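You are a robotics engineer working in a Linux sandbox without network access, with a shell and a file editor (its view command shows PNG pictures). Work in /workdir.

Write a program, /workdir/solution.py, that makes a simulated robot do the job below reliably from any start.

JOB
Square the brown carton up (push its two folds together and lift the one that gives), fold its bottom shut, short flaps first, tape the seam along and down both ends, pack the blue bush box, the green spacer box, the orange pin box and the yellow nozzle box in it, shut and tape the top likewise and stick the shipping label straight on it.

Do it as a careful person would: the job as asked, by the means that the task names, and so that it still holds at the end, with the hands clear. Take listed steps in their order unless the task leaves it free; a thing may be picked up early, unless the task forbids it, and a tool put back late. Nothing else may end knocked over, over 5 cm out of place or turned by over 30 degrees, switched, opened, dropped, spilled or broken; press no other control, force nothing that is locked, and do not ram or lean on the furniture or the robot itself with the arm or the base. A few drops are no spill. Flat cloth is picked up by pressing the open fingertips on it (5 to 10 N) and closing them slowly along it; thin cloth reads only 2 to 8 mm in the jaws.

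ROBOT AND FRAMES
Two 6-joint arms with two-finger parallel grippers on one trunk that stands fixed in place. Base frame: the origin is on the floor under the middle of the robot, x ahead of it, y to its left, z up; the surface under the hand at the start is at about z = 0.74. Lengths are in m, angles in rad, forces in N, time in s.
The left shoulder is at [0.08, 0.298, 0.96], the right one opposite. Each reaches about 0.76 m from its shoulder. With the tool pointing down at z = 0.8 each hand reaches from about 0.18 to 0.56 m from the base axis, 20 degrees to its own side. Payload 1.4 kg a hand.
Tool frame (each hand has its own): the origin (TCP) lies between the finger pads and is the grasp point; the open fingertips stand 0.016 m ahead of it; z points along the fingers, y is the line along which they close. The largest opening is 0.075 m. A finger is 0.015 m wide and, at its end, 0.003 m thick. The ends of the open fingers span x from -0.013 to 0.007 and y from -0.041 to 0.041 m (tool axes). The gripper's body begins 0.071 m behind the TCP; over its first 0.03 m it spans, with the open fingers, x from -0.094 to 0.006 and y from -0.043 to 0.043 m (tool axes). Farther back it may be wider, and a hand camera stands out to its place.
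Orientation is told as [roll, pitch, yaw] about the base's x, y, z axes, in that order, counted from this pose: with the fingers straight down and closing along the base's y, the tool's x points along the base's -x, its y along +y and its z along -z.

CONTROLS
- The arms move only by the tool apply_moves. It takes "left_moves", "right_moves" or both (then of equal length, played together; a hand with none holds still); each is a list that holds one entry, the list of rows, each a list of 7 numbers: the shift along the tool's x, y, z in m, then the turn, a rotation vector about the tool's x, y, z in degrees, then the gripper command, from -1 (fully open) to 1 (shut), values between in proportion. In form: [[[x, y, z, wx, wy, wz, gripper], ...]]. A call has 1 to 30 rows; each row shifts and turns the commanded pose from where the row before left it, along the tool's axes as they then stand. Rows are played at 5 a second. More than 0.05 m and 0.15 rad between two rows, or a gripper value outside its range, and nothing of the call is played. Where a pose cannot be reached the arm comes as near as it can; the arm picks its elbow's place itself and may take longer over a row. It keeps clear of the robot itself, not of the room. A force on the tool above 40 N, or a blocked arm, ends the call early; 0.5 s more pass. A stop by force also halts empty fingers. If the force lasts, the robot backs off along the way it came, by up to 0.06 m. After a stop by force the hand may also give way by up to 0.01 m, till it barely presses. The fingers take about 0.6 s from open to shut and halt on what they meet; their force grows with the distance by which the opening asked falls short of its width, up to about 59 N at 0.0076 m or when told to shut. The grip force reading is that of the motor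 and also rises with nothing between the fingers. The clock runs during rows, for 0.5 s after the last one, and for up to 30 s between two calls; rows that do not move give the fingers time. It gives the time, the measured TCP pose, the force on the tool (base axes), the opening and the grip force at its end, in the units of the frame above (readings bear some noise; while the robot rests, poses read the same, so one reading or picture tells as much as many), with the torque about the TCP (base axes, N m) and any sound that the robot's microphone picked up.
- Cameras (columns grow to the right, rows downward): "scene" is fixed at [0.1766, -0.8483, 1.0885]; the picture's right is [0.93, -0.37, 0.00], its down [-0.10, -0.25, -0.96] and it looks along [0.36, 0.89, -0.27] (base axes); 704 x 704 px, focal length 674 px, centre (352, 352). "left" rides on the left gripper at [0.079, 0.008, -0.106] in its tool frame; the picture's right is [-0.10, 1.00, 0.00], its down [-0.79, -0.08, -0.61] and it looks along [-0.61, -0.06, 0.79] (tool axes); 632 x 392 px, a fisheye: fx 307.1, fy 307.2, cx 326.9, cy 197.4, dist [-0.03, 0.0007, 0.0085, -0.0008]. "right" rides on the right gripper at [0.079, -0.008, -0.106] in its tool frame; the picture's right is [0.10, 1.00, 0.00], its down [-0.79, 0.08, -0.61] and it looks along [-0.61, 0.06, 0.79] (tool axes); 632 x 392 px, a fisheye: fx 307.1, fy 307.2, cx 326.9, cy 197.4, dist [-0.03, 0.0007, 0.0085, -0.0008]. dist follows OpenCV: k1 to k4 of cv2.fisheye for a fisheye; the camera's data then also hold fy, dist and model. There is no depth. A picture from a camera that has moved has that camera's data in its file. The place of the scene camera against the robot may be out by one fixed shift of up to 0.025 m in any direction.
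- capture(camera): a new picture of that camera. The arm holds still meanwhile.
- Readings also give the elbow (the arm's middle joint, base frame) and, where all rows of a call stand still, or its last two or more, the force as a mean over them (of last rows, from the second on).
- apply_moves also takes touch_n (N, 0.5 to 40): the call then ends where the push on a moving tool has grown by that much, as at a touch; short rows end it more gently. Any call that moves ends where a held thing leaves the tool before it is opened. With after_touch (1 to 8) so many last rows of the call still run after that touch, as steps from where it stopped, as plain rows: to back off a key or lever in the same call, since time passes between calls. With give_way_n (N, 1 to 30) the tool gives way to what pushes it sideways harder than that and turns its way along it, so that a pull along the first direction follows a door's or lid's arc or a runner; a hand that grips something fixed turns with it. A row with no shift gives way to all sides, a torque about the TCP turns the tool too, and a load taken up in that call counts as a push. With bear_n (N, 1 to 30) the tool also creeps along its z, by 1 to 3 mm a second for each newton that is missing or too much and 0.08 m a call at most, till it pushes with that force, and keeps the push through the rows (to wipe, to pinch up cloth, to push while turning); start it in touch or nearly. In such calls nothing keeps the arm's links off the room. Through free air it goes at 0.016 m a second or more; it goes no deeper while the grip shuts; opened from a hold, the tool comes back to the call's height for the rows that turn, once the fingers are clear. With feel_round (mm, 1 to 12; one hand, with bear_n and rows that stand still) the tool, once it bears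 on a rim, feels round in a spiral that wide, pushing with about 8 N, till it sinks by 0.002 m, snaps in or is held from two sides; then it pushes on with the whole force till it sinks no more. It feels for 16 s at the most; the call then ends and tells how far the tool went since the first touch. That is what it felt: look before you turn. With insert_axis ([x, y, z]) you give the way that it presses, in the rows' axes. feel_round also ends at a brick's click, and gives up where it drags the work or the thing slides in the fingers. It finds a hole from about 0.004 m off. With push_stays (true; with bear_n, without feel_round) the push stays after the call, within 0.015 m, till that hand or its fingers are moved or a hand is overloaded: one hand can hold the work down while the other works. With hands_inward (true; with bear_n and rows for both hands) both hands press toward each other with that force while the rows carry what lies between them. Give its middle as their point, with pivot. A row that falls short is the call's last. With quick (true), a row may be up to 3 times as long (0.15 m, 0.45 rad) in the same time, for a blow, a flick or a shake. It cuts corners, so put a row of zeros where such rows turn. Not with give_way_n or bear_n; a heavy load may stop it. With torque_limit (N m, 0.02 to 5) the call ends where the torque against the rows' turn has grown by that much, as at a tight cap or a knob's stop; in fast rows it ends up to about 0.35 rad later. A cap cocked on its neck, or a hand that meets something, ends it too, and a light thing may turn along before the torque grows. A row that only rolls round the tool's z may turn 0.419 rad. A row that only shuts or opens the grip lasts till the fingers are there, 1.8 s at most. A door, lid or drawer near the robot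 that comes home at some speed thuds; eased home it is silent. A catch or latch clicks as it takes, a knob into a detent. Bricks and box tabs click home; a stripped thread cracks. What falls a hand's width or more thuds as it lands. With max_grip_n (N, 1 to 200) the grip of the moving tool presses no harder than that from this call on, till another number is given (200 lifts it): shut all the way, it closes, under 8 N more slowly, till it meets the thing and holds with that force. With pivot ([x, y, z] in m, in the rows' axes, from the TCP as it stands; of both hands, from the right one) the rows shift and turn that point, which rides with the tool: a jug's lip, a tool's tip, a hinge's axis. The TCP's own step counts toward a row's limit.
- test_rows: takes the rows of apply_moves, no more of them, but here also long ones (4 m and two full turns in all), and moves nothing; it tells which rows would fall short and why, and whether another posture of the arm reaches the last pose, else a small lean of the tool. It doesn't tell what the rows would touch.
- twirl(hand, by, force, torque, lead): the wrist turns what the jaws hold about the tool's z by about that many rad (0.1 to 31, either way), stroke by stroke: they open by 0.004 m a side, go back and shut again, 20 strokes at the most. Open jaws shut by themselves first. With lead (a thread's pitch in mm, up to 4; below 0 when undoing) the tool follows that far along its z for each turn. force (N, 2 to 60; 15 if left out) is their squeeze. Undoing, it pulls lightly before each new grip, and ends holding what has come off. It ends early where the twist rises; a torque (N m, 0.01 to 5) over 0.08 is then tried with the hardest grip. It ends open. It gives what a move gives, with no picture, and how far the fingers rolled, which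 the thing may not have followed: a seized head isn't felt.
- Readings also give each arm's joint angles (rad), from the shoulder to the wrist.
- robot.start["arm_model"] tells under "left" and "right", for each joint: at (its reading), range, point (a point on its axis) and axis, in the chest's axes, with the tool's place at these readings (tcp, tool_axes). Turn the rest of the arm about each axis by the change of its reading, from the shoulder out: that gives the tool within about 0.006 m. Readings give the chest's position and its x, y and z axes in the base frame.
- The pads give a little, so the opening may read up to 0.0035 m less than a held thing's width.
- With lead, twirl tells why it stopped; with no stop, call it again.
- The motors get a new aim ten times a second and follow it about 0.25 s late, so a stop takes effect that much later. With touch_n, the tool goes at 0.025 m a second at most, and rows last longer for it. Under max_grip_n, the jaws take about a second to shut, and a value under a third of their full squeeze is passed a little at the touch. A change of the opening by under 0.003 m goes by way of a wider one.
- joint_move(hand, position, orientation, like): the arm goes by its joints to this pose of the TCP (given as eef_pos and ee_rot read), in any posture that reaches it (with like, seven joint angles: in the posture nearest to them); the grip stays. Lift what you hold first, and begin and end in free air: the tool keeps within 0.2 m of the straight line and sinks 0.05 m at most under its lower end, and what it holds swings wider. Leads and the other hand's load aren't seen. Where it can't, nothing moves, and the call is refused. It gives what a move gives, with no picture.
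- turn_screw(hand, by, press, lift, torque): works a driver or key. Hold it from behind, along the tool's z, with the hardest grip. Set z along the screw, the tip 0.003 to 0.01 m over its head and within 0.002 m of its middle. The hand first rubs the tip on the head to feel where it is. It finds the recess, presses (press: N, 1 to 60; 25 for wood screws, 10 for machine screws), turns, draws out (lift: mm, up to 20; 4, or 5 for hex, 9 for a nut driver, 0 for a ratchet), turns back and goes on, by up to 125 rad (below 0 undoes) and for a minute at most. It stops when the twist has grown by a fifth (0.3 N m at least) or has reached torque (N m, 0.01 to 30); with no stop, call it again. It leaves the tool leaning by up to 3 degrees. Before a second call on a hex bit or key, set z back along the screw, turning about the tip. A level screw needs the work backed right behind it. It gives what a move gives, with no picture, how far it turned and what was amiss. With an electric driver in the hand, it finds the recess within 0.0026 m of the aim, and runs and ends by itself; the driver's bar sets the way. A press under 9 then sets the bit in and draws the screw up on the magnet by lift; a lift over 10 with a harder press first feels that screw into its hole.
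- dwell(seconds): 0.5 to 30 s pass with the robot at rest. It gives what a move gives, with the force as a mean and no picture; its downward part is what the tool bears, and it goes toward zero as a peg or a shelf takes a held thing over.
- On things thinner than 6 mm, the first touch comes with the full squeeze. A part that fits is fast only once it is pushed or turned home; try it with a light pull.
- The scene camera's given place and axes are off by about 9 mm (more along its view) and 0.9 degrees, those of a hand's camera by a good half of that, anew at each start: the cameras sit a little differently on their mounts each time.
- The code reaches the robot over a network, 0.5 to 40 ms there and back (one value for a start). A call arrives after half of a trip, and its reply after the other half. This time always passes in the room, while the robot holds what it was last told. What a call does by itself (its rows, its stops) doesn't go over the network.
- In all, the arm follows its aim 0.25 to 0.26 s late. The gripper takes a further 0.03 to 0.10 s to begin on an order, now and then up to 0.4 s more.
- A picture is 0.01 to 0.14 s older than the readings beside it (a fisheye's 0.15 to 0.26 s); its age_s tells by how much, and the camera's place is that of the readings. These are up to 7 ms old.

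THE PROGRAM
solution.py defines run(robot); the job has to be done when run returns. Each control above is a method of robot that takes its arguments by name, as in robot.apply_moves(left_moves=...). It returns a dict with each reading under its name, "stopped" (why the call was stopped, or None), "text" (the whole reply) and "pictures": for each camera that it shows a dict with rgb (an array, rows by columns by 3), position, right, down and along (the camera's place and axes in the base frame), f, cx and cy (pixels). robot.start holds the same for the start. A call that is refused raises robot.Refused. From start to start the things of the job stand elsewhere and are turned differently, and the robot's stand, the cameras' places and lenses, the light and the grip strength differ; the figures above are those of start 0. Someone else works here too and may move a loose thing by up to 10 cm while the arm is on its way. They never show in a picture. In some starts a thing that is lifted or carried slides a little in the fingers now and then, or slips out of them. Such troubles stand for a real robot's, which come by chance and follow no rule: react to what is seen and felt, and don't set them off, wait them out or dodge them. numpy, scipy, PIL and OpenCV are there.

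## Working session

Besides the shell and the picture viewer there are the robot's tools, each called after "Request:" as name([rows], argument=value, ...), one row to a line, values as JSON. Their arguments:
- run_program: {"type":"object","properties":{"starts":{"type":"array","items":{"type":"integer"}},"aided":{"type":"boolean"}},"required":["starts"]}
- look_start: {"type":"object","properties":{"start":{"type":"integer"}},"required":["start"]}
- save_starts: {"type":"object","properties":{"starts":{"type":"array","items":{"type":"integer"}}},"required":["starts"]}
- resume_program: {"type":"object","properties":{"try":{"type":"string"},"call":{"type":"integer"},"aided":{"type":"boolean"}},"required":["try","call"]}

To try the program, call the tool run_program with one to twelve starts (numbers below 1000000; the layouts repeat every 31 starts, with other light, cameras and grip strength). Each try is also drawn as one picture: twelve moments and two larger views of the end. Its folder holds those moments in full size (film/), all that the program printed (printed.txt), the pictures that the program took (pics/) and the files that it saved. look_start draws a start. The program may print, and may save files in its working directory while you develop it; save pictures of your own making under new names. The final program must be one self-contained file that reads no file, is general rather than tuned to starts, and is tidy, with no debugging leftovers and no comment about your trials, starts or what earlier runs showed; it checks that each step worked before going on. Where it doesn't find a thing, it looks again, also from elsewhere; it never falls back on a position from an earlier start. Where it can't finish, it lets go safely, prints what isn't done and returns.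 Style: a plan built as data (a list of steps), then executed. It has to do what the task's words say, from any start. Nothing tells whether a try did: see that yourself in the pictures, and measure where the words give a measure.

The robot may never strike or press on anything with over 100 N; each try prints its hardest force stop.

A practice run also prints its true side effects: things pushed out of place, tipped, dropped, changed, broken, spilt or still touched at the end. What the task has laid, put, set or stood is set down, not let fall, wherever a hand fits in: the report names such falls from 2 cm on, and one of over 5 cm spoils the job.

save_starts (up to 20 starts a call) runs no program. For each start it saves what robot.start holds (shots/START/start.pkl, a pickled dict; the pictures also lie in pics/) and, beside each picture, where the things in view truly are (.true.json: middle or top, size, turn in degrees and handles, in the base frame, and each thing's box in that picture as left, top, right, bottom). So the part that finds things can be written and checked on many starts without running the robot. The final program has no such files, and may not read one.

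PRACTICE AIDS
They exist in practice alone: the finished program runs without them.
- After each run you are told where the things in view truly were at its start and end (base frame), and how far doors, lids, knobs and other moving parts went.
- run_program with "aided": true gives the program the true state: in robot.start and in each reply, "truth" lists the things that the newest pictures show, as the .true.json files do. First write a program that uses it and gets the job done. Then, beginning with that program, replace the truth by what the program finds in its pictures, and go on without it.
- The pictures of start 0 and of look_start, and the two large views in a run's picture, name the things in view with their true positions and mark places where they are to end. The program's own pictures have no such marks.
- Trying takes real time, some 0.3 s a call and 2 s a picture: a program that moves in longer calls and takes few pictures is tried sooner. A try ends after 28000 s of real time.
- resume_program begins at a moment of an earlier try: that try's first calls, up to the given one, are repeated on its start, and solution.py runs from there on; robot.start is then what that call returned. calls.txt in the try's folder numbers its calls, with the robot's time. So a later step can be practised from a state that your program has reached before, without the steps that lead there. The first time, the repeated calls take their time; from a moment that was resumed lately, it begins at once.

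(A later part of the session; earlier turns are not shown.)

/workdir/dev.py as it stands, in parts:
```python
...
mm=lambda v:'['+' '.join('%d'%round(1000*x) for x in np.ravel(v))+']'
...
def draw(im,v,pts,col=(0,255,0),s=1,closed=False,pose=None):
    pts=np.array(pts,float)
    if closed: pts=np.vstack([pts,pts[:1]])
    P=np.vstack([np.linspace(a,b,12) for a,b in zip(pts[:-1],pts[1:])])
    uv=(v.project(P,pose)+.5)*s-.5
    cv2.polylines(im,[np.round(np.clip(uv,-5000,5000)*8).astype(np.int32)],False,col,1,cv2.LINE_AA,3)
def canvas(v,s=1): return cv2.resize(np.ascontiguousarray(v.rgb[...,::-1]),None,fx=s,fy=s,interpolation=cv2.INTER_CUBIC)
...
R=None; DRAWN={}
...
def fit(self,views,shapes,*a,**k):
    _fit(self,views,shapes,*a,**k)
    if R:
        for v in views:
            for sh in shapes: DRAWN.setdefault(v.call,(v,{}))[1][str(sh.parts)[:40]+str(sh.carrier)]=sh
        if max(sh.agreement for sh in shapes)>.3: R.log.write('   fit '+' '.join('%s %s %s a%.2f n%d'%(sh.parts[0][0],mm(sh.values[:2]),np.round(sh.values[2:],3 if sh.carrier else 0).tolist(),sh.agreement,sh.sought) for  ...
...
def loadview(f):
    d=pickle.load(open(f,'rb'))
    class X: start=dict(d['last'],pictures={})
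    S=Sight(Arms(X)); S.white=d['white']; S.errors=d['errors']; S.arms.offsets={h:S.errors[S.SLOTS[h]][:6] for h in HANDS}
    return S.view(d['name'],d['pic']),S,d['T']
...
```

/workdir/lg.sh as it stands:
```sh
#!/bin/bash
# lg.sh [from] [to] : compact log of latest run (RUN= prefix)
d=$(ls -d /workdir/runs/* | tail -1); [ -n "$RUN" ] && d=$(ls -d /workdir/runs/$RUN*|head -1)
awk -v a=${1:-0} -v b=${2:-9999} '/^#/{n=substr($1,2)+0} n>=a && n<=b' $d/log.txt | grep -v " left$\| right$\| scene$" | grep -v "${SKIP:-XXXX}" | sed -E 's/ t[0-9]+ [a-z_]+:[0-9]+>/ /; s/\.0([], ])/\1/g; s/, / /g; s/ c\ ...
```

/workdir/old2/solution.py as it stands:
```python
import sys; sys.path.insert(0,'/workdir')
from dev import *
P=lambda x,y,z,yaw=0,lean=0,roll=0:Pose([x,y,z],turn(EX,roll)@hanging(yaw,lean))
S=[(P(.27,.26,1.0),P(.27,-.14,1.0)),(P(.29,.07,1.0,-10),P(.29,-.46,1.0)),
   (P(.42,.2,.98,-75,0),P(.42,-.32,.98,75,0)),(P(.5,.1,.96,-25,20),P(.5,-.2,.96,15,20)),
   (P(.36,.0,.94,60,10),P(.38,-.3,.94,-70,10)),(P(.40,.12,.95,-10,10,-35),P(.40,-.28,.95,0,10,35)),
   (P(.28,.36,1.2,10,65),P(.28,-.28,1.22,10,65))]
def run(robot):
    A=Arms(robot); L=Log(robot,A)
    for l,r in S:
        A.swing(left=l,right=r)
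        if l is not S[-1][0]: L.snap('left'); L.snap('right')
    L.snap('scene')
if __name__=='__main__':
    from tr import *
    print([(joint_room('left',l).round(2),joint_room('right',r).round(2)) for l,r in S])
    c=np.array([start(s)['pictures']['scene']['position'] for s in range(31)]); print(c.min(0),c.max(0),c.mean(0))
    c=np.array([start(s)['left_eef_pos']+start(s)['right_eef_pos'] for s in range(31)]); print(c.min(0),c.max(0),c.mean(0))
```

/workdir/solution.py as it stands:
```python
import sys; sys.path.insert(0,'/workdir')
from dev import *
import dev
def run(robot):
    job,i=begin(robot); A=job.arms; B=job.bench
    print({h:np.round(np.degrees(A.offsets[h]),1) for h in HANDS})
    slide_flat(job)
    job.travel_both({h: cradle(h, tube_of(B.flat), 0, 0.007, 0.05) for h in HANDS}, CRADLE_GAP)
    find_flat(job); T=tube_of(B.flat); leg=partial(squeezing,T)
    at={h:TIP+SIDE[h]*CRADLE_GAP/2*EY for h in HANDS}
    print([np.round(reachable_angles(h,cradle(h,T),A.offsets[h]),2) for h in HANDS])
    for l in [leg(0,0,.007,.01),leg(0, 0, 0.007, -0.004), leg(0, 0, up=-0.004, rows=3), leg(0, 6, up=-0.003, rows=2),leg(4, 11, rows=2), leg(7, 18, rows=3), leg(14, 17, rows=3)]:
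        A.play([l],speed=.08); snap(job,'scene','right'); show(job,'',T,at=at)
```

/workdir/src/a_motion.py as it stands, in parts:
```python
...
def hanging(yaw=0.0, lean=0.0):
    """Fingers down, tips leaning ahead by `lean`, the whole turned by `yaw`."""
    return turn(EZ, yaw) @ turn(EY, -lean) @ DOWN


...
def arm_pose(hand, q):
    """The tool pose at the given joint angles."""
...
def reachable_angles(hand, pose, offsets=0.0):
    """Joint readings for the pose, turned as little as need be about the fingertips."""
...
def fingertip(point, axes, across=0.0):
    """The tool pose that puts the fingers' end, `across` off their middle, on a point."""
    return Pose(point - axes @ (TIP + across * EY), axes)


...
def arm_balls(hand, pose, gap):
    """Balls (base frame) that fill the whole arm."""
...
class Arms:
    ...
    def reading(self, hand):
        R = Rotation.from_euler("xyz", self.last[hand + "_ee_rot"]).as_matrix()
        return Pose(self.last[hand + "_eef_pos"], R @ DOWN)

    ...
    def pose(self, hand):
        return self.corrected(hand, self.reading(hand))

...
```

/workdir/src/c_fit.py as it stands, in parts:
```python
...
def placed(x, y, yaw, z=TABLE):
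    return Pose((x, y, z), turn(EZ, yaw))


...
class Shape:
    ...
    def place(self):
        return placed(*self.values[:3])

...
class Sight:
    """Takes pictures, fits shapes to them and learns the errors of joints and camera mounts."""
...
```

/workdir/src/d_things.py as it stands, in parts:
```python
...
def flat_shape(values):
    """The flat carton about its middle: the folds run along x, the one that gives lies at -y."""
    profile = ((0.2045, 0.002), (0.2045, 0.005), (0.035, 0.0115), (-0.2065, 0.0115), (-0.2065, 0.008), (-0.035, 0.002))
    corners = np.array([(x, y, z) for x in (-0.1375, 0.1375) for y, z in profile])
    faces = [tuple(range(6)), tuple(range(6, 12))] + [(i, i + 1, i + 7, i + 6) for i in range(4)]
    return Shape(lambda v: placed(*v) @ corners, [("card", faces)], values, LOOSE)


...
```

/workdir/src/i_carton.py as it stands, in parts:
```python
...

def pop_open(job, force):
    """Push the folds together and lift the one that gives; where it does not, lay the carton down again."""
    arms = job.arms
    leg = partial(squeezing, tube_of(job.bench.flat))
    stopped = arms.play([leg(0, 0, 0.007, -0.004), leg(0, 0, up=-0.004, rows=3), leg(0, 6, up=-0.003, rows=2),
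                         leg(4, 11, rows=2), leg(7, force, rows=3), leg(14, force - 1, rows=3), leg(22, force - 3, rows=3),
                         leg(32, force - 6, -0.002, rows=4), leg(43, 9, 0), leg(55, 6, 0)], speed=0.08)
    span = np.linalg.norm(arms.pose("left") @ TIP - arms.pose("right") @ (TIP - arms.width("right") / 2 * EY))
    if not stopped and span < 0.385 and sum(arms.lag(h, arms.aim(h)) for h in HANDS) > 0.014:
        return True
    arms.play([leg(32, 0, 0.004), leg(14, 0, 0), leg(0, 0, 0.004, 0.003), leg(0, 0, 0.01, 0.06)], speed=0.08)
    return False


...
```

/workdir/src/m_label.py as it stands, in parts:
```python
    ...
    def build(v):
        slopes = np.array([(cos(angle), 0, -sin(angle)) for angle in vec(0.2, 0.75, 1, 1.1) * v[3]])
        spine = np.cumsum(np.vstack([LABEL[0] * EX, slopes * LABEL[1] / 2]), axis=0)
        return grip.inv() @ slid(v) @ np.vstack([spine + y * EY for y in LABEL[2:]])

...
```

View /workdir/m.png

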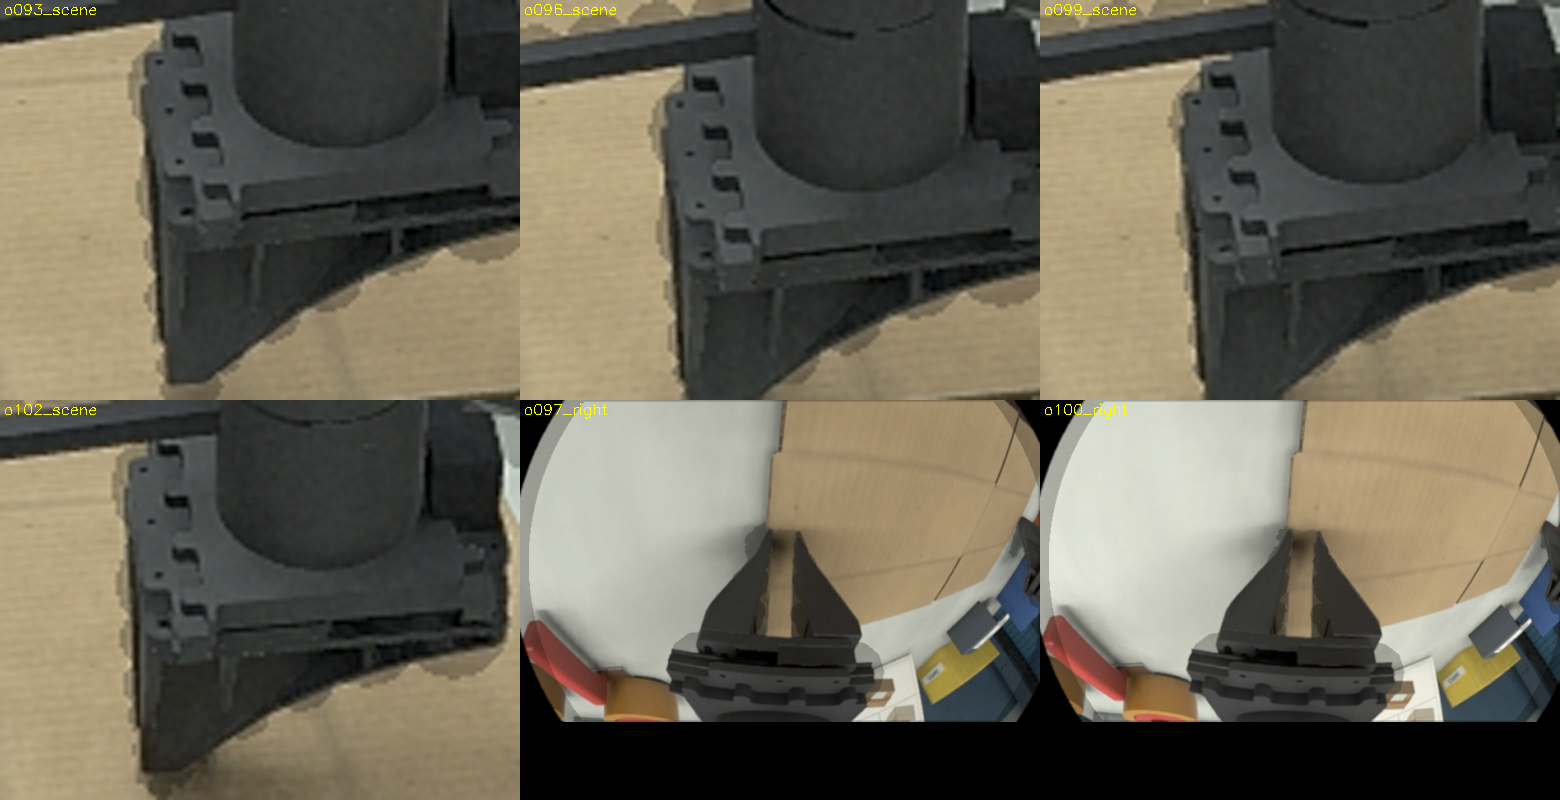

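```bash
cd /workdir && cat > t.py <<'E'
from dev import *
ims=[]
for n in (94,97,100,103):
    v,S,T=loadview('runs/081_start55/v%03d.pkl'%n)
    c=T.get('brown carton') or c
    sh=flat_shape((c['centre'][0],c['centre'][1]-.085,c['yaw']+90)); s2=flat_shape((.467,-.239,0))
    im=canvas(v,5)
    for s,col in((sh,(0,255,0)),(s2,(0,0,255))):
        C=s.build(s.values); draw(im,v,C[[3,9]],col,5)
    ims.append(im[600:1050,1300:1800])
cv2.imwrite('m.png',np.vstack([np.hstack(ims[:2]),np.hstack(ims[2:])]))
E
python3 t.py; cat src/c_fit.py
```

```text
def outline_matches(view, corners, faces, mask, hidden, reach):
    """Pair points on a shape's outline with the mask's edge, looking `reach` pixels to either side.

    Returns each point as a mix of the corners, its outward normal, the pixel found, and how many were sought."""
    cover = view.paint(corners[list(face)] for face in faces)
    pixels = view.project(corners)
    mixes, ends = [], np.eye(len(corners))
    for a, b in {tuple(sorted(edge)) for face in faces for edge in zip(face, np.roll(face, 1))}:
        count = int(np.clip(np.linalg.norm(pixels[a] - pixels[b]) / 6, 1, 30))
        share = ((np.arange(count) + 0.7) / (count + 0.4))[:, None]
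        mixes.append([ends[a] + t * (ends[b] - ends[a]) for t in (share, share + 0.01)])
    mix, further = np.concatenate(mixes, axis=1)
    at = view.project(mix @ corners)
    normal = (view.project(further @ corners) - at)[:, ::-1] * vec(1, -1)
    normal /= np.linalg.norm(normal, axis=1, keepdims=True) + 1e-12
    side = sample(cover, at - 2.5 * normal) - sample(cover, at + 2.5 * normal)
    keep = (np.abs(side) > 0.8) & (sample(hidden, at, 1) == 0)
    mix, at, normal = mix[keep], at[keep], (normal * np.sign(side)[:, None])[keep]
    if not keep.any():
        return mix, normal, at, 0
    steps = np.arange(-reach - 5, reach + 6)
    lines = at[:, None] + steps[None, :, None] * normal[:, None]
    leaving = ndimage.correlate1d(sample(mask, lines), vec(1, 1, 1, 0, -1, -1, -1) / 3, axis=1, mode="nearest")
    blocked = ndimage.maximum_filter1d(sample(hidden, lines, 1), 7, axis=1) > 0
    slope = np.linalg.norm(np.gradient(sample(view.image, lines), axis=1), axis=2)
    good = (leaving > 0.5) & ~blocked & (np.abs(steps) <= reach)
    nearest = np.argmax(np.where(good, 2 + leaving - 0.7 * np.abs(steps) / reach, 0), axis=1)
    weight = (slope * (np.abs(steps - steps[nearest][:, None]) <= 2)) ** 4 + 1e-20
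    found = at + normal * ((weight @ steps) / weight.sum(1))[:, None]
    ok = good.any(1)
    return mix[ok], normal[ok], found[ok], len(ok)


BLOCK_FACES = [(0, 1, 2, 3), (4, 5, 6, 7), (0, 1, 5, 4), (1, 2, 6, 5), (2, 3, 7, 6), (3, 0, 4, 7)]


def rectangle(x0, x1, y0, y1, z=0.0):
    return np.array([(x0, y0, z), (x1, y0, z), (x1, y1, z), (x0, y1, z)], float)


def block(x0, x1, y0, y1, z0, z1):
    return np.vstack([rectangle(x0, x1, y0, y1, z) for z in (z0, z1)])


def placed(x, y, yaw, z=TABLE):
    return Pose((x, y, z), turn(EZ, yaw))


def nudged(pose, change):
    return Pose(pose.p + change[:3], Rotation.from_rotvec(change[3:]).as_matrix() @ pose.R)


class Shape:
    """Something whose corners follow from a few numbers, the first three mostly x, y and yaw.

    `parts` pairs a colour with the faces whose joint outline it fills; `spread` is how far each
    number may lie off its guess; `carrier` is the hand in whose tool axes the corners are given."""

    def __init__(self, build, parts, values, spread, carrier=None):
        self.build, self.parts, self.carrier = build, parts, carrier
        self.values, self.spread = vec(*values), vec(*spread)
        self.sought = self.agreeing = 0
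        self.doubt = self.spread

    @property
    def place(self):
        return placed(*self.values[:3])

    @property
    def agreement(self):
        return self.agreeing / (self.sought + 5)


class Sight:
    """Takes pictures, fits shapes to them and learns the errors of joints and camera mounts."""

    SLOTS = {"left": slice(0, 12), "right": slice(12, 24), "scene": slice(24, 30)}
    ARM_ERRORS = np.r_[[0.06] * 6, [0.005] * 3, [0.006] * 3]
    SCENE_ERRORS = np.r_[[0.02] * 3, [0.016] * 3]
    ARM_PLAY = vec(0.004, 0.003, 0.003, 0.007, 0.008, 0.01)
    SCENE_PLAY = np.r_[[0.001] * 3, [0.001] * 3]

    def __init__(self, arms):
        self.arms = arms
        self.errors = np.zeros(30)
        self.white = {name: white_of(np.asarray(p["rgb"])) for name, p in arms.robot.start["pictures"].items()}

    def look(self, *cameras):
        return [self.view(name, self.arms.robot.capture(camera=name)["pictures"][name]) for name in cameras]

    def view(self, name, picture):
        view = View(picture, self.white[name])
        view.name, view.play, view.mount = name, np.zeros(6), view.pose
        view.angles = {h: arm_posture(h, self.arms.reading(h))[0] for h in HANDS}
        if name in HANDS:
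            view.mount = self.arms.reading(name).inv() @ view.pose
        view.beyond, view.widths = view.hidden, {h: round(self.arms.width(h), 3) for h in HANDS}
        self.hide_arms(view)
        return view

    def hide_arms(self, view):
        self.aim(view)
        view.hidden = view.beyond.copy()
        for h in HANDS:
            view.hide(arm_balls(h, view.tools[h], view.widths[h]))

    def aim(self, view):
        """Put the camera where the errors say; returns how it shifts and turns with each of them."""
        errors = self.errors[self.SLOTS[view.name]]
        angles = {h: view.angles[h] + self.errors[self.SLOTS[h]][:6] + view.play * (h == view.name) for h in HANDS}
        view.tools = {h: arm_pose(h, angles[h]) for h in HANDS}
        if view.name not in HANDS:
            view.pose = nudged(view.mount, errors + view.play)
            return np.eye(6)
        tool, joints = view.tools[view.name], twists(view.name, angles[view.name])
        view.pose = tool @ nudged(view.mount, errors[6:])
        joints[:, :3] += np.cross(joints[:, 3:], view.pose.p - tool.p)
        return np.vstack([joints, np.kron(np.eye(2), tool.R.T)])

    def error_prior(self):
        """Inverse covariance of the errors; the joints' offsets nearly cancel at the fingertips."""
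        prior = np.diag(np.r_[self.ARM_ERRORS, self.ARM_ERRORS, self.SCENE_ERRORS] ** -2)
        for h in HANDS:
            shifts = twists(h, arm_posture(h, Pose((0.34, 0.3 * SIDE[h], 0.87), DOWN))[0])[:, :3] / 0.0025
            first = self.SLOTS[h].start
            prior[first:first + 6, first:first + 6] += shifts @ shifts.T
        return prior

    def fit(self, views, shapes, reaches=(12, 6, 3), learn=False):
        """Move the shapes (and, to learn, the cameras) till their outlines lie on those in the views."""
        ends = 30 + np.cumsum([0] + [len(s.values) for s in shapes] + [6] * len(views))
        slots = {id(item): np.arange(a, b) for item, a, b in zip([*shapes, *views], ends, ends[1:])}
        plays = [self.ARM_PLAY if v.name in HANDS else self.SCENE_PLAY for v in views]
        prior = np.diag(np.concatenate([np.full(30, 1e-6)] + [s.spread for s in shapes] + plays) ** -2)
        guess = np.concatenate([self.errors] + [s.values for s in shapes] + [np.zeros(6 * len(views))])
        if learn:
            prior[:30, :30], guess[:30] = self.error_prior(), 0
        now = np.concatenate([self.errors] + [s.values for s in shapes] + [v.play for v in views])
        for reach in reaches:
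            matches = [(view, shape, *found) for view in views for shape in shapes
                       for found in self.matches(view, shape, reach)]
            for _ in range(3):
                normal, slope = prior.copy(), prior @ (now - guess)
                motions = {id(v): self.aim(v) for v in views}
                built = {id(s): np.array([s.build(s.values + step) for step in
                                          1e-4 * np.eye(len(s.values) + 1, len(s.values), -1)]) for s in shapes}
                for shape in shapes:
                    shape.sought = shape.agreeing = 0
                for view, shape, mix, outward, found, sought in matches:
                    points = mix @ built[id(shape)]
                    points = view.tools[shape.carrier] @ points if shape.carrier else points
                    probed = np.sum((view.project(points[0] + 1e-5 * np.eye(4, 3, -1)[:, None]) - found) * outward, -1)
                    miss, pull = probed[0], (probed[1:] - probed[0]).T / 1e-5
                    by_error = -np.c_[pull, np.cross(points[0] - view.pose.p, pull)] @ motions[id(view)].T
                    by_error[:, :6] *= shape.carrier != view.name
                    by_value = np.sum((points[1:] - points[0]) * pull, -1).T / 1e-4
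                    rows = np.c_[by_error, by_value, by_error[:, :6]]
                    index = np.r_[np.arange(30)[self.SLOTS[view.name]], slots[id(shape)], slots[id(view)]]
                    weight = 0.5 / (max(0.8, reach / 4) ** 2 + miss ** 2)
                    normal[np.ix_(index, index)] += rows.T @ (rows * weight[:, None])
                    slope[index] += rows.T @ (weight * miss)
                    shape.sought += sought
                    shape.agreeing += np.sum(np.abs(miss) < 2)
                now = now - np.linalg.solve(normal, slope)
                self.errors = now[:30]
                for shape in shapes:
                    shape.values = now[slots[id(shape)]]
                for view in views:
                    view.play = now[slots[id(view)]]
        doubt = np.sqrt(np.diag(np.linalg.inv(normal)))
        for shape in shapes:
            shape.doubt = doubt[slots[id(shape)]]
        for view in views:
            self.aim(view)
        self.arms.offsets = {h: self.errors[self.SLOTS[h]][:6] for h in HANDS}

    def matches(self, view, shape, reach):
        if shape.carrier in HANDS and not len(shape.values) and shape.carrier != view.name:
            return []
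        self.aim(view)
        corners = shape.build(shape.values)
        corners = view.tools[shape.carrier] @ corners if shape.carrier else corners
        hidden = view.hidden if len(shape.values) else view.beyond
        return [outline_matches(view, corners, faces, view.solid(colour), hidden, reach)
                for colour, faces in shape.parts]


CELL = 0.003


def level_grid(region, z):
    x0, x1, y0, y1 = region
    x, y = np.meshgrid(np.arange(x0, x1, CELL), np.arange(y0, y1, CELL))
    return np.dstack([x, y, np.full_like(x, z)])


def evidence(views, colour, points):
    """From -1 to 1: how far the views agree that the points show the colour."""
    votes, seen = 0.0, 0.3
    for view in views:
        pixels = view.project(points)
        votes = votes + sample((2.0 * view.mask(colour) - 1) * ~view.hidden, pixels)
        seen = seen + sample(~view.hidden, pixels)
    return votes / seen


def search(views, layers, region, yaws):
    """The x, y and yaw at which a pattern fits best, and its score from -1 to 1.

    Each layer gives a colour, a height, a weight and a rectangle, less a second one if there is one."""
    half = int(1.42 * max(np.abs(layer[3]).max() for layer in layers) / CELL) + 1
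    patch = level_grid((-half * CELL, (half + 0.5) * CELL) * 2, 0)
    maps = [evidence(views, colour, level_grid(region, TABLE + z)) for colour, z, *_ in layers]
    best = (-1.0, None)
    for yaw in yaws:
        x, y, _ = (patch @ turn(EZ, yaw)).transpose(2, 0, 1)
        score = 0
        for seen, (_, _, weight, *areas) in zip(maps, layers):
            kernel = np.logical_xor.reduce([(x > x0) & (x < x1) & (y > y0) & (y < y1) for x0, x1, y0, y1 in areas])
            score = score + weight * cv2.filter2D(seen, -1, kernel / kernel.sum(), borderType=cv2.BORDER_CONSTANT)
        row, column = np.unravel_index(np.argmax(score), score.shape)
        best = max(best, (score.max() / sum(abs(layer[2]) for layer in layers),
                          (region[0] + column * CELL, region[2] + row * CELL, yaw)))
    return best[::-1]
```

View /workdir/m.png

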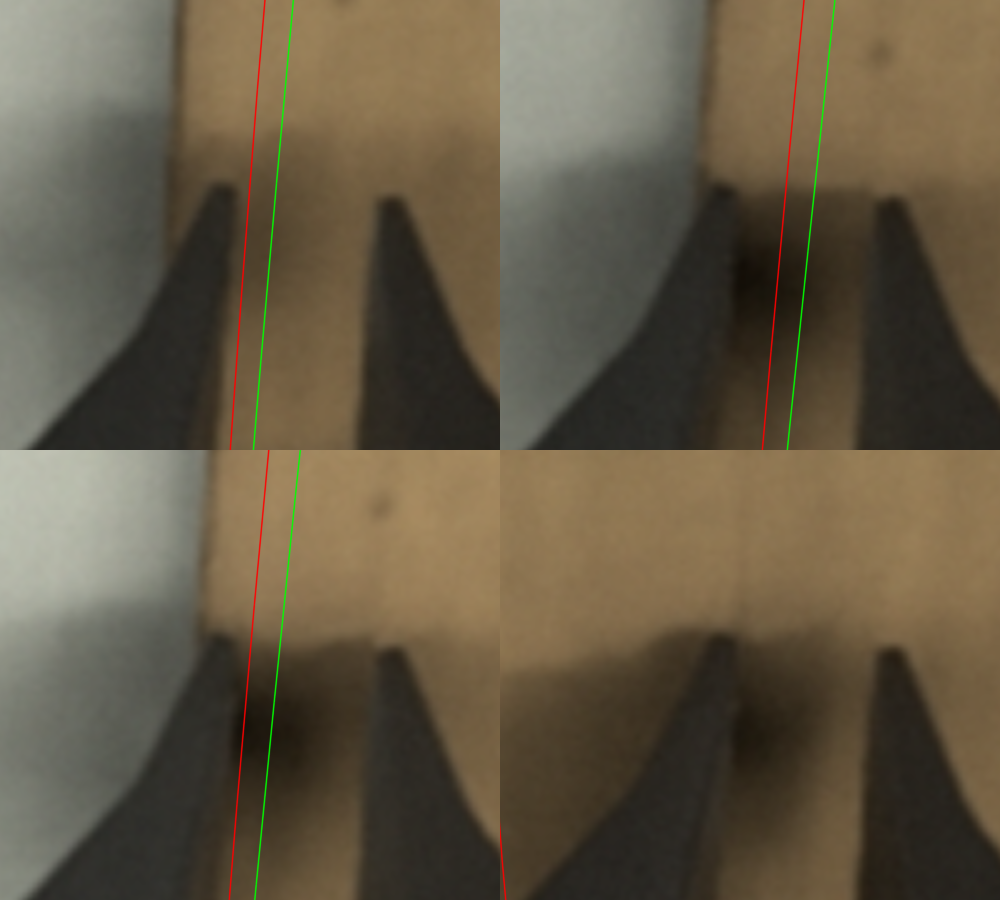

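```bash
cd /workdir && cat > t.py <<'E'
from dev import *
from multiprocessing import Pool
def one(run):
    log=open('runs/%s/log.txt'%run).read().split('\n'); o=run+'\n'
    i=[k for k,l in enumerate(log) if 'pop_open' in l][0]; n=int(log[i].split()[0][1:])
    L=[loadview('runs/%s/v%03d.pkl'%(run,k)) for k in (n-3,n-2,n-1)]; S=L[0][1]; V=[l[0] for l in L]; c=L[2][2]['brown carton']
    tv=vec(*(placed(*c['centre'][:2],c['yaw']+90)@vec(0,-.085,0))[:2],c['yaw']+90)
    sh=flat_shape(tv); S.fit(V,[sh],(20,10,5,3)); o+=' fit-truth %s %.1f'%(mm((sh.values-tv)[:2]),sh.values[2]-tv[2])
    for v in V[:2]:
        h=v.name; t0=arm_pose(h,v.angles[h]+S.errors[S.SLOTS[h]][:6])@TIP
        o+=' | %s play %s'%(h[0],mm(v.tools[h]@TIP-t0))
        s1=flat_shape(sh.values); v.play=np.zeros(6); S.fit([v],[s1],(20,10,5,3)); o+=' alone %s'%mm(sh.place@(s1.place.inv()@(v.tools[h]@TIP))-t0)
        Sight.ARM_PLAY*=5; S.fit([v],[s1],(10,5,3)); Sight.ARM_PLAY/=5; o+=' free %s'%mm(sh.place@(s1.place.inv()@(v.tools[h]@TIP))-t0)
    return o
for o in Pool(6).map(one,[os.path.basename(d) for d in sorted(glob.glob('runs/078*')+glob.glob('runs/080*'))]): print(o.replace('\n',''))
E
python3 t.py; nproc
```

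```text
078_start13 fit-truth [5 -2] 1.0 | l play [-1 -2 -2] alone [1 -4 -2] free [-6 -1 1] | r play [2 1 -1] alone [0 2 -1] free [2 1 -3]
078_start17 fit-truth [1 0] 0.9 | l play [-2 0 -1] alone [2 -2 -2] free [8 -3 -3] | r play [2 1 -2] alone [-4 2 -1] free [-1 2 -4]
078_start21 fit-truth [3 4] 1.5 | l play [0 4 -1] alone [3 4 -2] free [-3 5 5] | r play [-1 -4 -2] alone [-8 -4 -1] free [-15 -4 1]
078_start22 fit-truth [-1 6] 1.0 | l play [-1 -2 -1] alone [0 -2 -1] free [-2 -2 0] | r play [2 2 -1] alone [0 2 -1] free [-7 2 2]
078_start3 fit-truth [1 4] 1.4 | l play [-1 1 0] alone [3 1 -1] free [3 1 0] | r play [1 -1 -1] alone [-5 0 0] free [-12 2 3]
078_start4 fit-truth [7 3] 1.2 | l play [-1 0 -2] alone [-1 0 -2] free [-2 -1 -2] | r play [2 1 -2] alone [-2 1 -1] free [4 1 -5]
080_start35 fit-truth [4 1] 0.7 | l play [-1 0 -2] alone [-3 0 -2] free [-8 0 0] | r play [1 -1 -2] alone [-4 -1 -1] free [1 0 -5]
080_start37 fit-truth [-2 -6] -0.9 | l play [-2 0 -3] alone [-2 -5 -3] free [-11 -4 1] | r play [1 2 -1] alone [0 2 -1] free [2 3 -3]
080_start46 fit-truth [13 8] 2.2 | l play [-1 2 -3] alone [-3 2 -2] free [-13 3 2] | r play [0 -4 -3] alone [-6 -4 -2] free [-7 -4 -4]
080_start52 fit-truth [6 4] 1.6 | l play [1 4 -1] alone [5 3 -2] free [7 3 -2] | r play [-1 -3 -2] alone [-5 -3 -1] free [-11 -2 1]
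080_start53 fit-truth [-2 4] 2.1 | l play [-2 -2 -2] alone [-1 -3 -2] free [-4 -3 0] | r play [1 1 -2] alone [1 1 -2] free [8 2 -6]
080_start55 fit-truth [-11 -3] -0.3 | l play [-2 -1 -3] alone [0 -2 -3] free [-1 -2 -3] | r play [4 6 1] alone [5 6 1] free [6 6 0]
2
```

```bash
cd /workdir && cat src/f_bench.py; cat ed.py; grep -n "shape.values\|\.values)" src/g_job.py src/h_boxes.py
```

```text
class Block:
    """A cuboid to keep clear of."""

    def __init__(self, pose, bounds):
        self.pose, self.bounds = pose, vec(*bounds)
        self.local = pose.inv()

    def clearance(self, balls):
        at = self.local @ balls[:, :3]
        beyond = np.maximum(self.bounds[::2] - at, at - self.bounds[1::2])
        return np.min(np.linalg.norm(np.maximum(beyond, 0), axis=1) + np.minimum(beyond.max(1), 0) - balls[:, 3])

    def rim(self):
        """Points round its sides, as balls without size."""
        corners = rectangle(*self.bounds[:5])
        points = np.linspace(corners, np.roll(corners, 1, 0), 4, endpoint=False).reshape(-1, 3) + 0.005 * EZ
        return np.c_[self.pose @ points, np.zeros(len(points))]


def box_block(place, size):
    return Block(place, (*box_area(size), 0, size[2]))


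def block_round(shape):
    corners = shape.place.inv() @ shape.build(shape.values)
    return Block(shape.place, np.c_[corners.min(0) - 0.003, corners.max(0) + 0.003].ravel())


def flat_block(place):
    return Block(place, (-HALF_TUBE, HALF_TUBE, -HALF_FLAT, HALF_FLAT, 0, 0.012))


def standing_block(place, spare=0.0, height=0.19):
    return Block(placed(*place.p[:2], place.yaw), (*grown(box_area((2 * HALF_LONG, 2 * HALF_SHORT)), spare), 0, height))


def tube_of(flat):
    return flat.moved(flat.R @ EY * (HALF_FLAT - LONG / 2 - 0.002))


def flat_of(tube):
    return tube.moved(tube.p - tube_of(tube).p)


class Bench:
    """What is known of the table and the things on it, and where there is room."""

    def __init__(self):
        self.edge = self.end = None
        self.bin = self.feeder = self.gun = self.gun_home = self.gun_taken = self.flat = None
        self.boxes, self.sizes, self.label_up = {}, dict(BOXES), dict.fromkeys(BOXES, True)
        self.carton = self.standing = self.flaps = None
        self.bottom_down, self.shear = False, 0.0
        self.squaring = self.work = None

    def stand(self, place, flaps):
        """Note where the carton stands (the middle of its upper opening, x along it) and its upper flaps' angles."""
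        self.standing, self.flaps = place, flaps
        self.carton = standing_block(place, 0.004, place.p[2] + max(0.015, FLAP * cos(min(flaps))) + 0.004 - TABLE)

    def named(self):
        found = {"table": Block(Pose(), (self.edge, 1.5, -1, 1, 0, TABLE - 0.003)),
                 "stand": Block(Pose(), (-0.3, 0.165, -0.445, 0.445, 0, 0.868)),
                 "mast": Block(Pose(), (-0.07, 0, -0.03, 0.03, 0.8, 1.8)),
                 "board": Block(Pose((self.edge + 0.455, 0, TABLE), turn(EY, 25)), (0, 0.1, -0.6, 0.3, 0, 0.4)),
                 "bin": Block(self.bin, BIN), "feeder": Block(self.feeder, FEEDER),
                 "label": Block(self.feeder, (*LABEL, FEEDER[5] - 0.01, FEEDER[5])),
                 "rolls": Block(placed(*self.gun_home.p[:2], 0), (-0.06, 0.22, -0.3, -0.1, 0, 0.05)),
                 "gun": self.gun and Block(self.gun, (HUB[0] - 0.05, 0.19, -0.045, 0.08, 0, 0.058)),
                 "handle": self.gun and Block(self.gun, (HANDLE[0], 0.25, -0.04, 0.01, 0, 0.05)),
                 "carton": self.carton}
        found.update({name: box_block(place, self.sizes[name]) for name, place in self.boxes.items()})
        return found

    def obstacles(self, *skip):
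        return [thing for name, thing in self.named().items() if thing and name not in skip]

    def fixtures(self):
        return self.obstacles("table", "carton", *BOXES)

    def choose_places(self):
        """Pick where the carton is squared up, and where it is folded, taped and packed."""
        fixed, x = self.fixtures(), max(0.39, self.edge + 0.12)

        def squaring_room(tube):
            hands = [min(margin(h, cradle(h, tube, angle, 0.008), CRADLE_GAP, fixed) for angle in (0, 22, 45)) for h in HANDS]
            hands += [max(margin(h, clamp(h, tube.moved(0.11 * EZ), HALF_LONG + 0.025, 60, slant), 0.05, fixed)
                          for slant in (40, 55)) for h in HANDS]
            rims = [chain((-HALF_TUBE, y, z, 0), (HALF_TUBE, y, z, 0), 8)
                    for y, z in ((-0.3, 0.01), (0.12, 0.01), (0.19, 0.07), (0.24, 0.12))]
            swept = carried(tube, np.vstack(rims))
            rooms = np.minimum(hands + [thing.clearance(swept) for thing in fixed], 0.025)
            return rooms.sum() + 3 * rooms.min() - 0.05 * np.hypot(*(tube.p[:2] - (x + 0.02, -0.17))) - 2e-4 * abs(tube.yaw)

        self.squaring = max((placed(x + ahead, y, yaw) for ahead in (-0.02, 0, 0.02) for yaw in (-14, -7, 0, 7)
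                             for y in np.arange(-0.24, 0, 0.02)), key=squaring_room)

        def work_room(place):
            rim = standing_block(place).rim() + (0, 0, 0.04, 0)
            near = min(thing.clearance(rim) for thing in fixed)
            stretch = np.linalg.norm((place.p - shoulder("left"))[:2])
            return min(near, 0.05) - max(stretch - 0.548, 0) - 0.2 * abs(place.p[1] + 0.12)

        self.work = max((placed(max(0.41, x - 0.01), y, -28) for y in np.arange(-0.14, -0.04, 0.01)), key=work_room)

    def work_space(self):
        """The room that the carton will sweep."""
        swept = [standing_block(self.work, 0.03)]
        if self.flat:
            goal, stood = flat_of(self.squaring), self.squaring.turned(EZ, -90)
            swept += [flat_block(self.flat.toward(goal, share)) for share in (0.3, 0.6)]
            swept += [flat_block(goal.moved(0.045 * goal.R[:, 1]))]
            swept += [standing_block(stood.toward(self.work, share), 0.015) for share in (0, 0.3, 0.6, 0.8)]
        return swept

    def grasps(self, hand, name, place, ways, obstacles):
        """Yield the ways to take a box, best first: the pose, the gap and how the box then sits."""
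        width = self.sizes[name][1]
        for _, take, hold in box_grips(self.sizes[name], ways):
            pose = place @ take
            if joint_room(hand, pose) > 0.08:
                for gap in (min(OPENING, width + 0.026), width + 0.015):
                    if all(clearance(hand, backed_off(pose, d), gap, obstacles) > 0.003 for d in (0, 0.03, 0.07)):
                        yield pose, gap, hold
                        break

    def in_the_way(self, name, place, spare=0.0):
        rim = box_block(place, self.sizes[name]).rim()
        return min(zone.clearance(rim) for zone in self.work_space()) < spare

    def handy(self, name, place, ways=PACKING_WAYS):
        """Whether a box there can later be taken for packing."""
        return any(self.grasps("left", name, place, ways, self.obstacles("carton", name) + [standing_block(self.work, 0.01)]))

    def parking_places(self, name):
        """Yield free places for a box: roomy ones first, and of those the ones furthest out of the way."""
        others = self.obstacles("table", name)
        spots = product(np.arange(self.edge + 0.045, 0.62, 0.0125), np.arange(-0.05, self.end - 0.035, 0.0125))
        spots = sorted(spots, key=lambda s: np.hypot(s[0] - self.edge - 0.07, s[1] - self.end + 0.04))
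        for (least, most), (x, y), yaw in product(((0.022, 1), (0.011, 0.022)), spots, (0, -30, -60, 25)):
            place = placed(x, y, yaw)
            rim = box_block(place, self.sizes[name]).rim()
            if (least < min(thing.clearance(rim) for thing in others) <= most and not self.in_the_way(name, place, 0.01)
                    and self.handy(name, place, PACKING_WAYS[:1])):
                yield place

    def relay_places(self):
        """Places on the flat carton where the right hand can leave a box for the left."""
        return [placed(*(self.flat @ vec(x, y, 0))[:2], yaw, TABLE + 0.01)
                for y in (0.14, 0.11) for x in (-0.03, 0.02, 0.07) for yaw in (0, 15, 30)]

    def route_for(self, name, hand):
        """A grasp of the box and a place where that hand can set it down, or None."""
        obstacles = self.obstacles(name)
        places = list(islice(self.parking_places(name), 60))
        if hand == "right":
            places = self.relay_places() if places and self.flat and self.boxes[name].p[2] == TABLE else []
        for pose, gap, hold in self.grasps(hand, name, self.boxes[name], ANY_WAYS, obstacles):
            for place in places:
                if all(margin(hand, backed_off(place @ hold, d), self.sizes[name][1] + 0.014, obstacles) > 0.006
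                       for d in (0.004, 0.05)):
                    return (pose, gap, hold), place
        return None


def clearance(hand, pose, gap, obstacles):
    balls = arm_balls(hand, pose, round(gap, 3))
    return min([thing.clearance(balls) for thing in obstacles] + [body_gap(hand, pose, gripper_balls(0.0))])


def margin(hand, pose, gap, obstacles):
    """The lesser of the clearance and the room in the joints, a radian counting as 0.1 m."""
    return min(0.1 * joint_room(hand, pose), clearance(hand, pose, gap, obstacles))
def sub(f,a,b,n=1):
    import glob
    p=glob.glob('/workdir/src/'+f+'*')[0] if len(f)==1 else f; s=open(p).read()
    assert s.count(a)>=1,('missing',a[:60]); assert n!=1 or s.count(a)==1,('several',a[:60])
    open(p,'w').write(s.replace(a,b))
def cut(f,a,b,new):
    import glob
    p=glob.glob('/workdir/src/'+f+'*')[0] if len(f)==1 else f; s=open(p).read()
    i=s.index(a); j=s.index(b,i+1) if b else len(s)
    open(p,'w').write(s[:i]+new+s[j:])
src/g_job.py:148:                return placed(*shape.values, near.p[2])
src/g_job.py:164:    sight.fit(views + scene, fingers + [flat_shape(values)], (30, 15, 8, 4), learn=True)
```

```bash
cd /workdir && RUN=080_start37 W=330 ./lg.sh 150 205 | grep -v "^   fit.*a0.[345]" | sed -E 's/c\[[-0-9 ]*\] t[0-9]+ //' | cut -c1-250 | head -60; cat sim.py
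```

```text
#150 :78 |r [518 -185 1052] F[-5 0 -1] in[410 -119 921] y-26 lbf=14 rbf=30 rw=89
   fit card [409 -125] [-28 -1 14 1 35 -2 0 1 0 0] a0.91 n442
#154 :93 |l [288 -72 982] F[2 -4 2] |r [516 -190 998] F[6 1 2] in[410 -119 921] y-26 lbf=14 rbf=30 rw=89
#155 :93 |l [307 -77 980] F[-4 5 -2] |r [496 -183 1000] F[5 1 1] in[421 -123 921] y-26 lbf=16 rbf=31 rw=89
#156 :93 |l [317 -82 974] F[-4 4 0] |r [487 -180 994] F[-4 -1 -1] in[421 -124 921] y-26 lbf=29 rbf=40 rw=89
#157 :93 |l [327 -87 967] F[-3 0 6] |r [476 -176 986] F[5 -2 2] in[421 -124 921] y-26 lbf=42 rbf=52 rw=89
#158 :93 |l [336 -92 955] F[1 -3 5] |r [470 -172 977] F[3 0 2] in[421 -123 921] y-26 lbf=60 rbf=62 rw=89
#159 :93 |l [340 -93 947] F[-2 -1 6] |r [465 -169 965] F[-2 -1 0] in[421 -123 921] y-26 lbf=72 rbf=74 rw=89
#160 :93 |l [343 -94 934] F[-3 1 4] |r [459 -166 953] F[6 -1 4] in[422 -123 921] y-26 lbf=92 rbf=85 rw=89
#161 :93 |l [352 -95 922] F[0 -1 4] |r [455 -166 940] F[4 0 4] in[421 -123 921] y-26 lbf=104 rbf=96 rw=89
   fit card [421 -124] [-26 1 90 -2 90 2 -1 -1 -0 0] a0.73 n391
#165 :106 |l [367 -79 906] F[-2 3 2] in[420 -122 921] y-26 lbf=118 rbf=96 rw=90
#166 :106 |l [360 -76 896] F[2 -1 3] in[416 -121 921] y-26 lbf=128 rbf=96 rw=90left hand out of reach approached as far as the arm can: row 2 (row 2: the arm would meet the other arm; short by 0.006 m and 0.0
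#167 :107 |l [360 -75 896] F[1 0 2] in[416 -121 921] y-26 lbf=128 rbf=96 rw=90left hand out of reach approached as far as the arm can: row 1 (row 1: the arm would meet the other arm; short by 0.017 m and 0.1
#168 :113 |l [378 -2 1025] F[2 -2 0] w44.5 in[420 -117 921] y-29 lbf=68 rbf=96 rw=92
   fit card [420 -114] [-31 -2 95 -2 90 -3 -0 -3 0 0] a0.75 n321
#172 :119 |l [384 13 978] F[0 0 0] w2.7 lbf=68 rbf=96 rw=92
#173 :120 |l [378 0 979] F[0 1 2] w2.7 bbf=8 lbf=68 rbf=101 rw=89
#174 :120 |l [375 -13 984] F[-1 2 3] w2.9 bbf=13 lbf=69 rbf=104 rw=88
#175 :120 |l [372 -25 990] F[-2 2 6] w3.7 bbf=13 lbf=69 rbf=104 rw=88
#176 :120 |l [372 -25 989] F[-1 0 6] w3.7 bbf=13 lbf=69 rbf=104 rw=88
#177 :122 |r [333 -209 998] F[1 -1 2] bbf=14 lbf=70 rbf=104 rw=88
#178 :123 |l [367 -32 986] F[-1 3 10] w6.9 bbf=14 ftf=6 lbf=70 rbf=103 rw=88
#179 :123 |l [364 -38 980] F[-1 7 16] w10.8 bbf=14 ftf=11 lbf=71 rbf=103 rw=88
#180 :123 |l [360 -42 977] F[-2 11 22] w14.3 bbf=15 ftf=15 lbf=71 rbf=103 rw=88
#181 :124 |l [366 -34 977] F[-4 15 16] w14.9 |r [352 -205 993] F[-4 -18 2] bbf=15 ftf=13 lbf=71 rbf=103 rw=88
#182 :126 |r [361 -197 964] F[2 -1 2] bbf=15 ftf=3 lbf=71 rbf=103 rw=88stopped in row 3 (right hand): the force on the tool passed its limit at 40 N (the readings are from after the stop); the commande
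#183 :127 |l [349 25 1090] F[0 0 -1] w74.8 in[406 -71 921] y-22 bbf=2 lbf=68 rbf=62 rw=89
#184 :130 |l [342 24 988] F[0 0 2] w74.8 in[406 -71 921] y-22 bbf=2 lbf=68 rbf=62 rw=89
#185 :131 |l [346 -30 967] F[2 4 3] w75 bbf=4 lbf=68 rbf=62 rw=90
#186 :131 |l [321 -18 984] F[1 -3 0] w74.8 bbf=3 lbf=68 rbf=62 rw=89
#187 :132 |r [369 -173 947] F[2 0 0] bbf=3 lbf=68 rbf=62 rw=90stopped in row 3 (right hand): the force on the tool passed its limit at 40 N (the readings are from after the stop); the commande
#188 :78 |r [342 -260 1062] F[-3 1 -2] bbf=3 lbf=68 rbf=62 rw=89
#192 :78 |r [239 -204 1062] F[0 0 1] bbf=3 lbf=68 rbf=62 rw=89
#196 t315 :3 bbf=3 lbf=68 rbf=62 rw=89
== 6 tape the bottom
#197 :78 |r [430 -586 854] F[1 -2 1] w49.6 bbf=3 lbf=68 rbf=62
   fit red [412 -602] [1] a0.91 n86
#199 :73 |r [455 -594 767] F[-2 1 2] w49.6 bbf=3 lbf=68 rbf=62
#200 :74 |r [455 -595 767] F[1 0 3] w21.9 bbf=3 lbf=68 rbf=62
#201 :76 |r [458 -595 779] F[0 0 -6] w21.7 bbf=3 lbf=67 rbf=62
#202 :87 |r [451 -571 782] F[-2 3 -5] w21.7 bbf=3 lbf=67 rbf=62
#203 :88 |r [452 -570 766] F[0 -2 0] w21.7 bbf=3 lbf=67 rbf=62
#204 :89 |r [429 -581 850] F[0 1 0] w49.8 bbf=3 lbf=67 rbf=62
#205 :78 |r [446 -566 857] F[0 0 0] w49.8 bbf=3 lbf=67 rbf=62 rw=89
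import dev
from dev import *
VERB=[1]
def dry(job):
    """no robot: play legs perfectly, report reach and clearance"""
    A=job.arms; A.offsets={h:np.zeros(6) for h in HANDS}; A.reading=lambda h:A.sent[h]; A.wd={}
    A.width=lambda h:max(A.gap[h],A.wd.get(h,.0033)); A.force=lambda h:np.zeros(3)
    def play(legs,**k):
        who=[f for f in traceback.extract_stack() if '/src' in f.filename and 'a_motion' not in f.filename and 'g_job' not in f.filename][-1]
        names=list(job.bench.named()); worst={}
        for i,leg in enumerate(legs):
            a=dict(A.sent)
            for s in (.5,1):
                for h in HANDS:
                    A.gap[h]=leg.get(h+'_gap',A.gap[h])
                    if h in leg:
                        w=a[h].toward(leg[h],s); A.sent[h]=arm_pose(h,reachable_angles(h,w)); d=w.apart(A.sent[h])
                        if d[1]>.05 or d[0]>.005: worst[h[0]+'.reach']=min(worst.get(h[0]+'.reach',(9,)),(-round(np.degrees(d[1])),i,round(1000*np.linalg.norm(w@TIP-A.sent[h]@TIP))))
                B={h:job.balls(h,A.sent[h]) for h in HANDS}; c={'arms':ball_gap(*B.values())}
                for h in HANDS:
                    if h in leg:
                        c.update({h[0]+'.'+n:t.clearance(B[h]) for n,t in job.bench.named().items() if t and (n!='carton' or k.get('speed')==.3)}); c[h[0]+'.body']=body_gap(h,A.sent[h],gripper_balls(0.))
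                for n,v in c.items():
                    if v<.008: worst[n]=min(worst.get(n,(99,)),(round(1000*v),i))
        if worst: print('  ',who.name,who.lineno,' '.join('%s%s'%(n,list(v)) for n,v in worst.items()))
    A.play=play
    for k,v in vars(Bench()).items(): vars(job.bench).setdefault(k,v)
    dev.holds_gun=lambda j:True; dev.find_carton=lambda *a,**k:np.zeros(4); dev.find_flat=lambda j:None; job.find=lambda n,h,near:near
    return job
```

```bash
cd /workdir && cat > t.py <<'E'
from dev import *
def near(L,Rr):
    a,b=arm_balls('left',L,0.),arm_balls('right',Rr,0.); d=np.linalg.norm(a[:,None,:3]-b[:,:3],axis=2)-a[:,None,3]-b[:,3]; i,j=np.unravel_index(d.argmin(),d.shape)
    return '%d l%s r%s'%(1000*d.min(),mm(L.inv()@a[i,:3]),mm(Rr.inv()@b[j,:3]))
import re
for d in sorted(glob.glob('runs/080*')+glob.glob('runs/078*')):
    log=open(d+'/log.txt').read(); ns=[int(n) for n in re.findall(r'#(\d+) t\d+ fold_flaps:\d+>crease',log)]
    for n in [n for n in ns if n-1 not in ns]:
        L=[loadview(d+'/v%03d.pkl'%k) for k in (n-3,n-2,n-1)]; S=L[0][1]; A=S.arms
        m=re.findall(r'fit card \[(-?\d+) (-?\d+)\] \[(-?[\d.]+)',log[:log.index('#%d t'%n)])[-1]; top=n>300
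        K=placed(int(m[0])/1e3,int(m[1])/1e3,float(m[2]),TABLE+HINGE+(HALF_SHUT if top else HALF_TUBE))
        rd_=lambda h,p:arm_pose(h,reachable_angles(h,p,A.offsets[h]))
        P=[K@fingertip(vec(a,.005,z),hanging(0,l)) for a,z,l in CREASING]
        print(d[5:],n,'lean%.0f'%np.degrees(np.arccos(-A.pose('right').R[2,2])),mm(K.inv()@A.pose('right')@TIP),[near(rd_('left',p),A.reading('right')).split()[0] for p in P],'true',near(P[-1],A.pose('right')))
E
python3 t.py
```

```text
078_start13 153 lean32 [61 -10 0] ['31', '33', '33', '21'] true 20 l[-107 -30 -166] r[-56 30 -71]
078_start13 434 lean31 [57 -17 -2] ['31', '34', '32', '20'] true 19 l[-107 -31 -166] r[-56 30 -71]
078_start17 163 lean31 [59 -12 0] ['30', '33', '39', '30'] true 19 l[-107 -30 -166] r[-56 30 -71]
078_start17 426 lean31 [57 -11 -2] ['30', '34', '39', '33'] true 22 l[-106 -32 -166] r[-56 30 -71]
078_start3 125 lean31 [62 -9 0] ['34', '37', '41', '38'] true 20 l[-109 -26 -166] r[-56 30 -71]
078_start3 389 lean31 [57 -11 -2] ['31', '34', '38', '39'] true 20 l[-107 -31 -166] r[-56 30 -71]
078_start4 154 lean31 [61 -10 -1] ['30', '34', '30', '19'] true 20 l[-108 -28 -166] r[-56 30 -71]
078_start4 416 lean31 [55 -11 -2] ['27', '31', '29', '17'] true 18 l[-108 -28 -166] r[-56 30 -71]
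080_start35 147 lean31 [62 -7 0] ['30', '33', '31', '21'] true 22 l[-107 -31 -166] r[-44 0 -122]
080_start35 411 lean31 [55 -16 -2] ['28', '34', '30', '18'] true 18 l[-107 -30 -166] r[-56 30 -71]
080_start37 165 lean31 [49 -20 -2] ['20', '10', '-1', '-11'] true 13 l[-107 -31 -166] r[-56 30 -71]
080_start52 155 lean31 [69 -11 0] ['40', '42', '46', '42'] true 27 l[-108 -29 -166] r[-56 30 -71]
080_start52 420 lean31 [58 -17 -2] ['34', '35', '38', '34'] true 18 l[-108 -28 -166] r[-56 30 -71]
080_start53 170 lean31 [56 -10 -1] ['22', '27', '28', '19'] true 12 l[-111 -19 -166] r[-56 30 -71]
```

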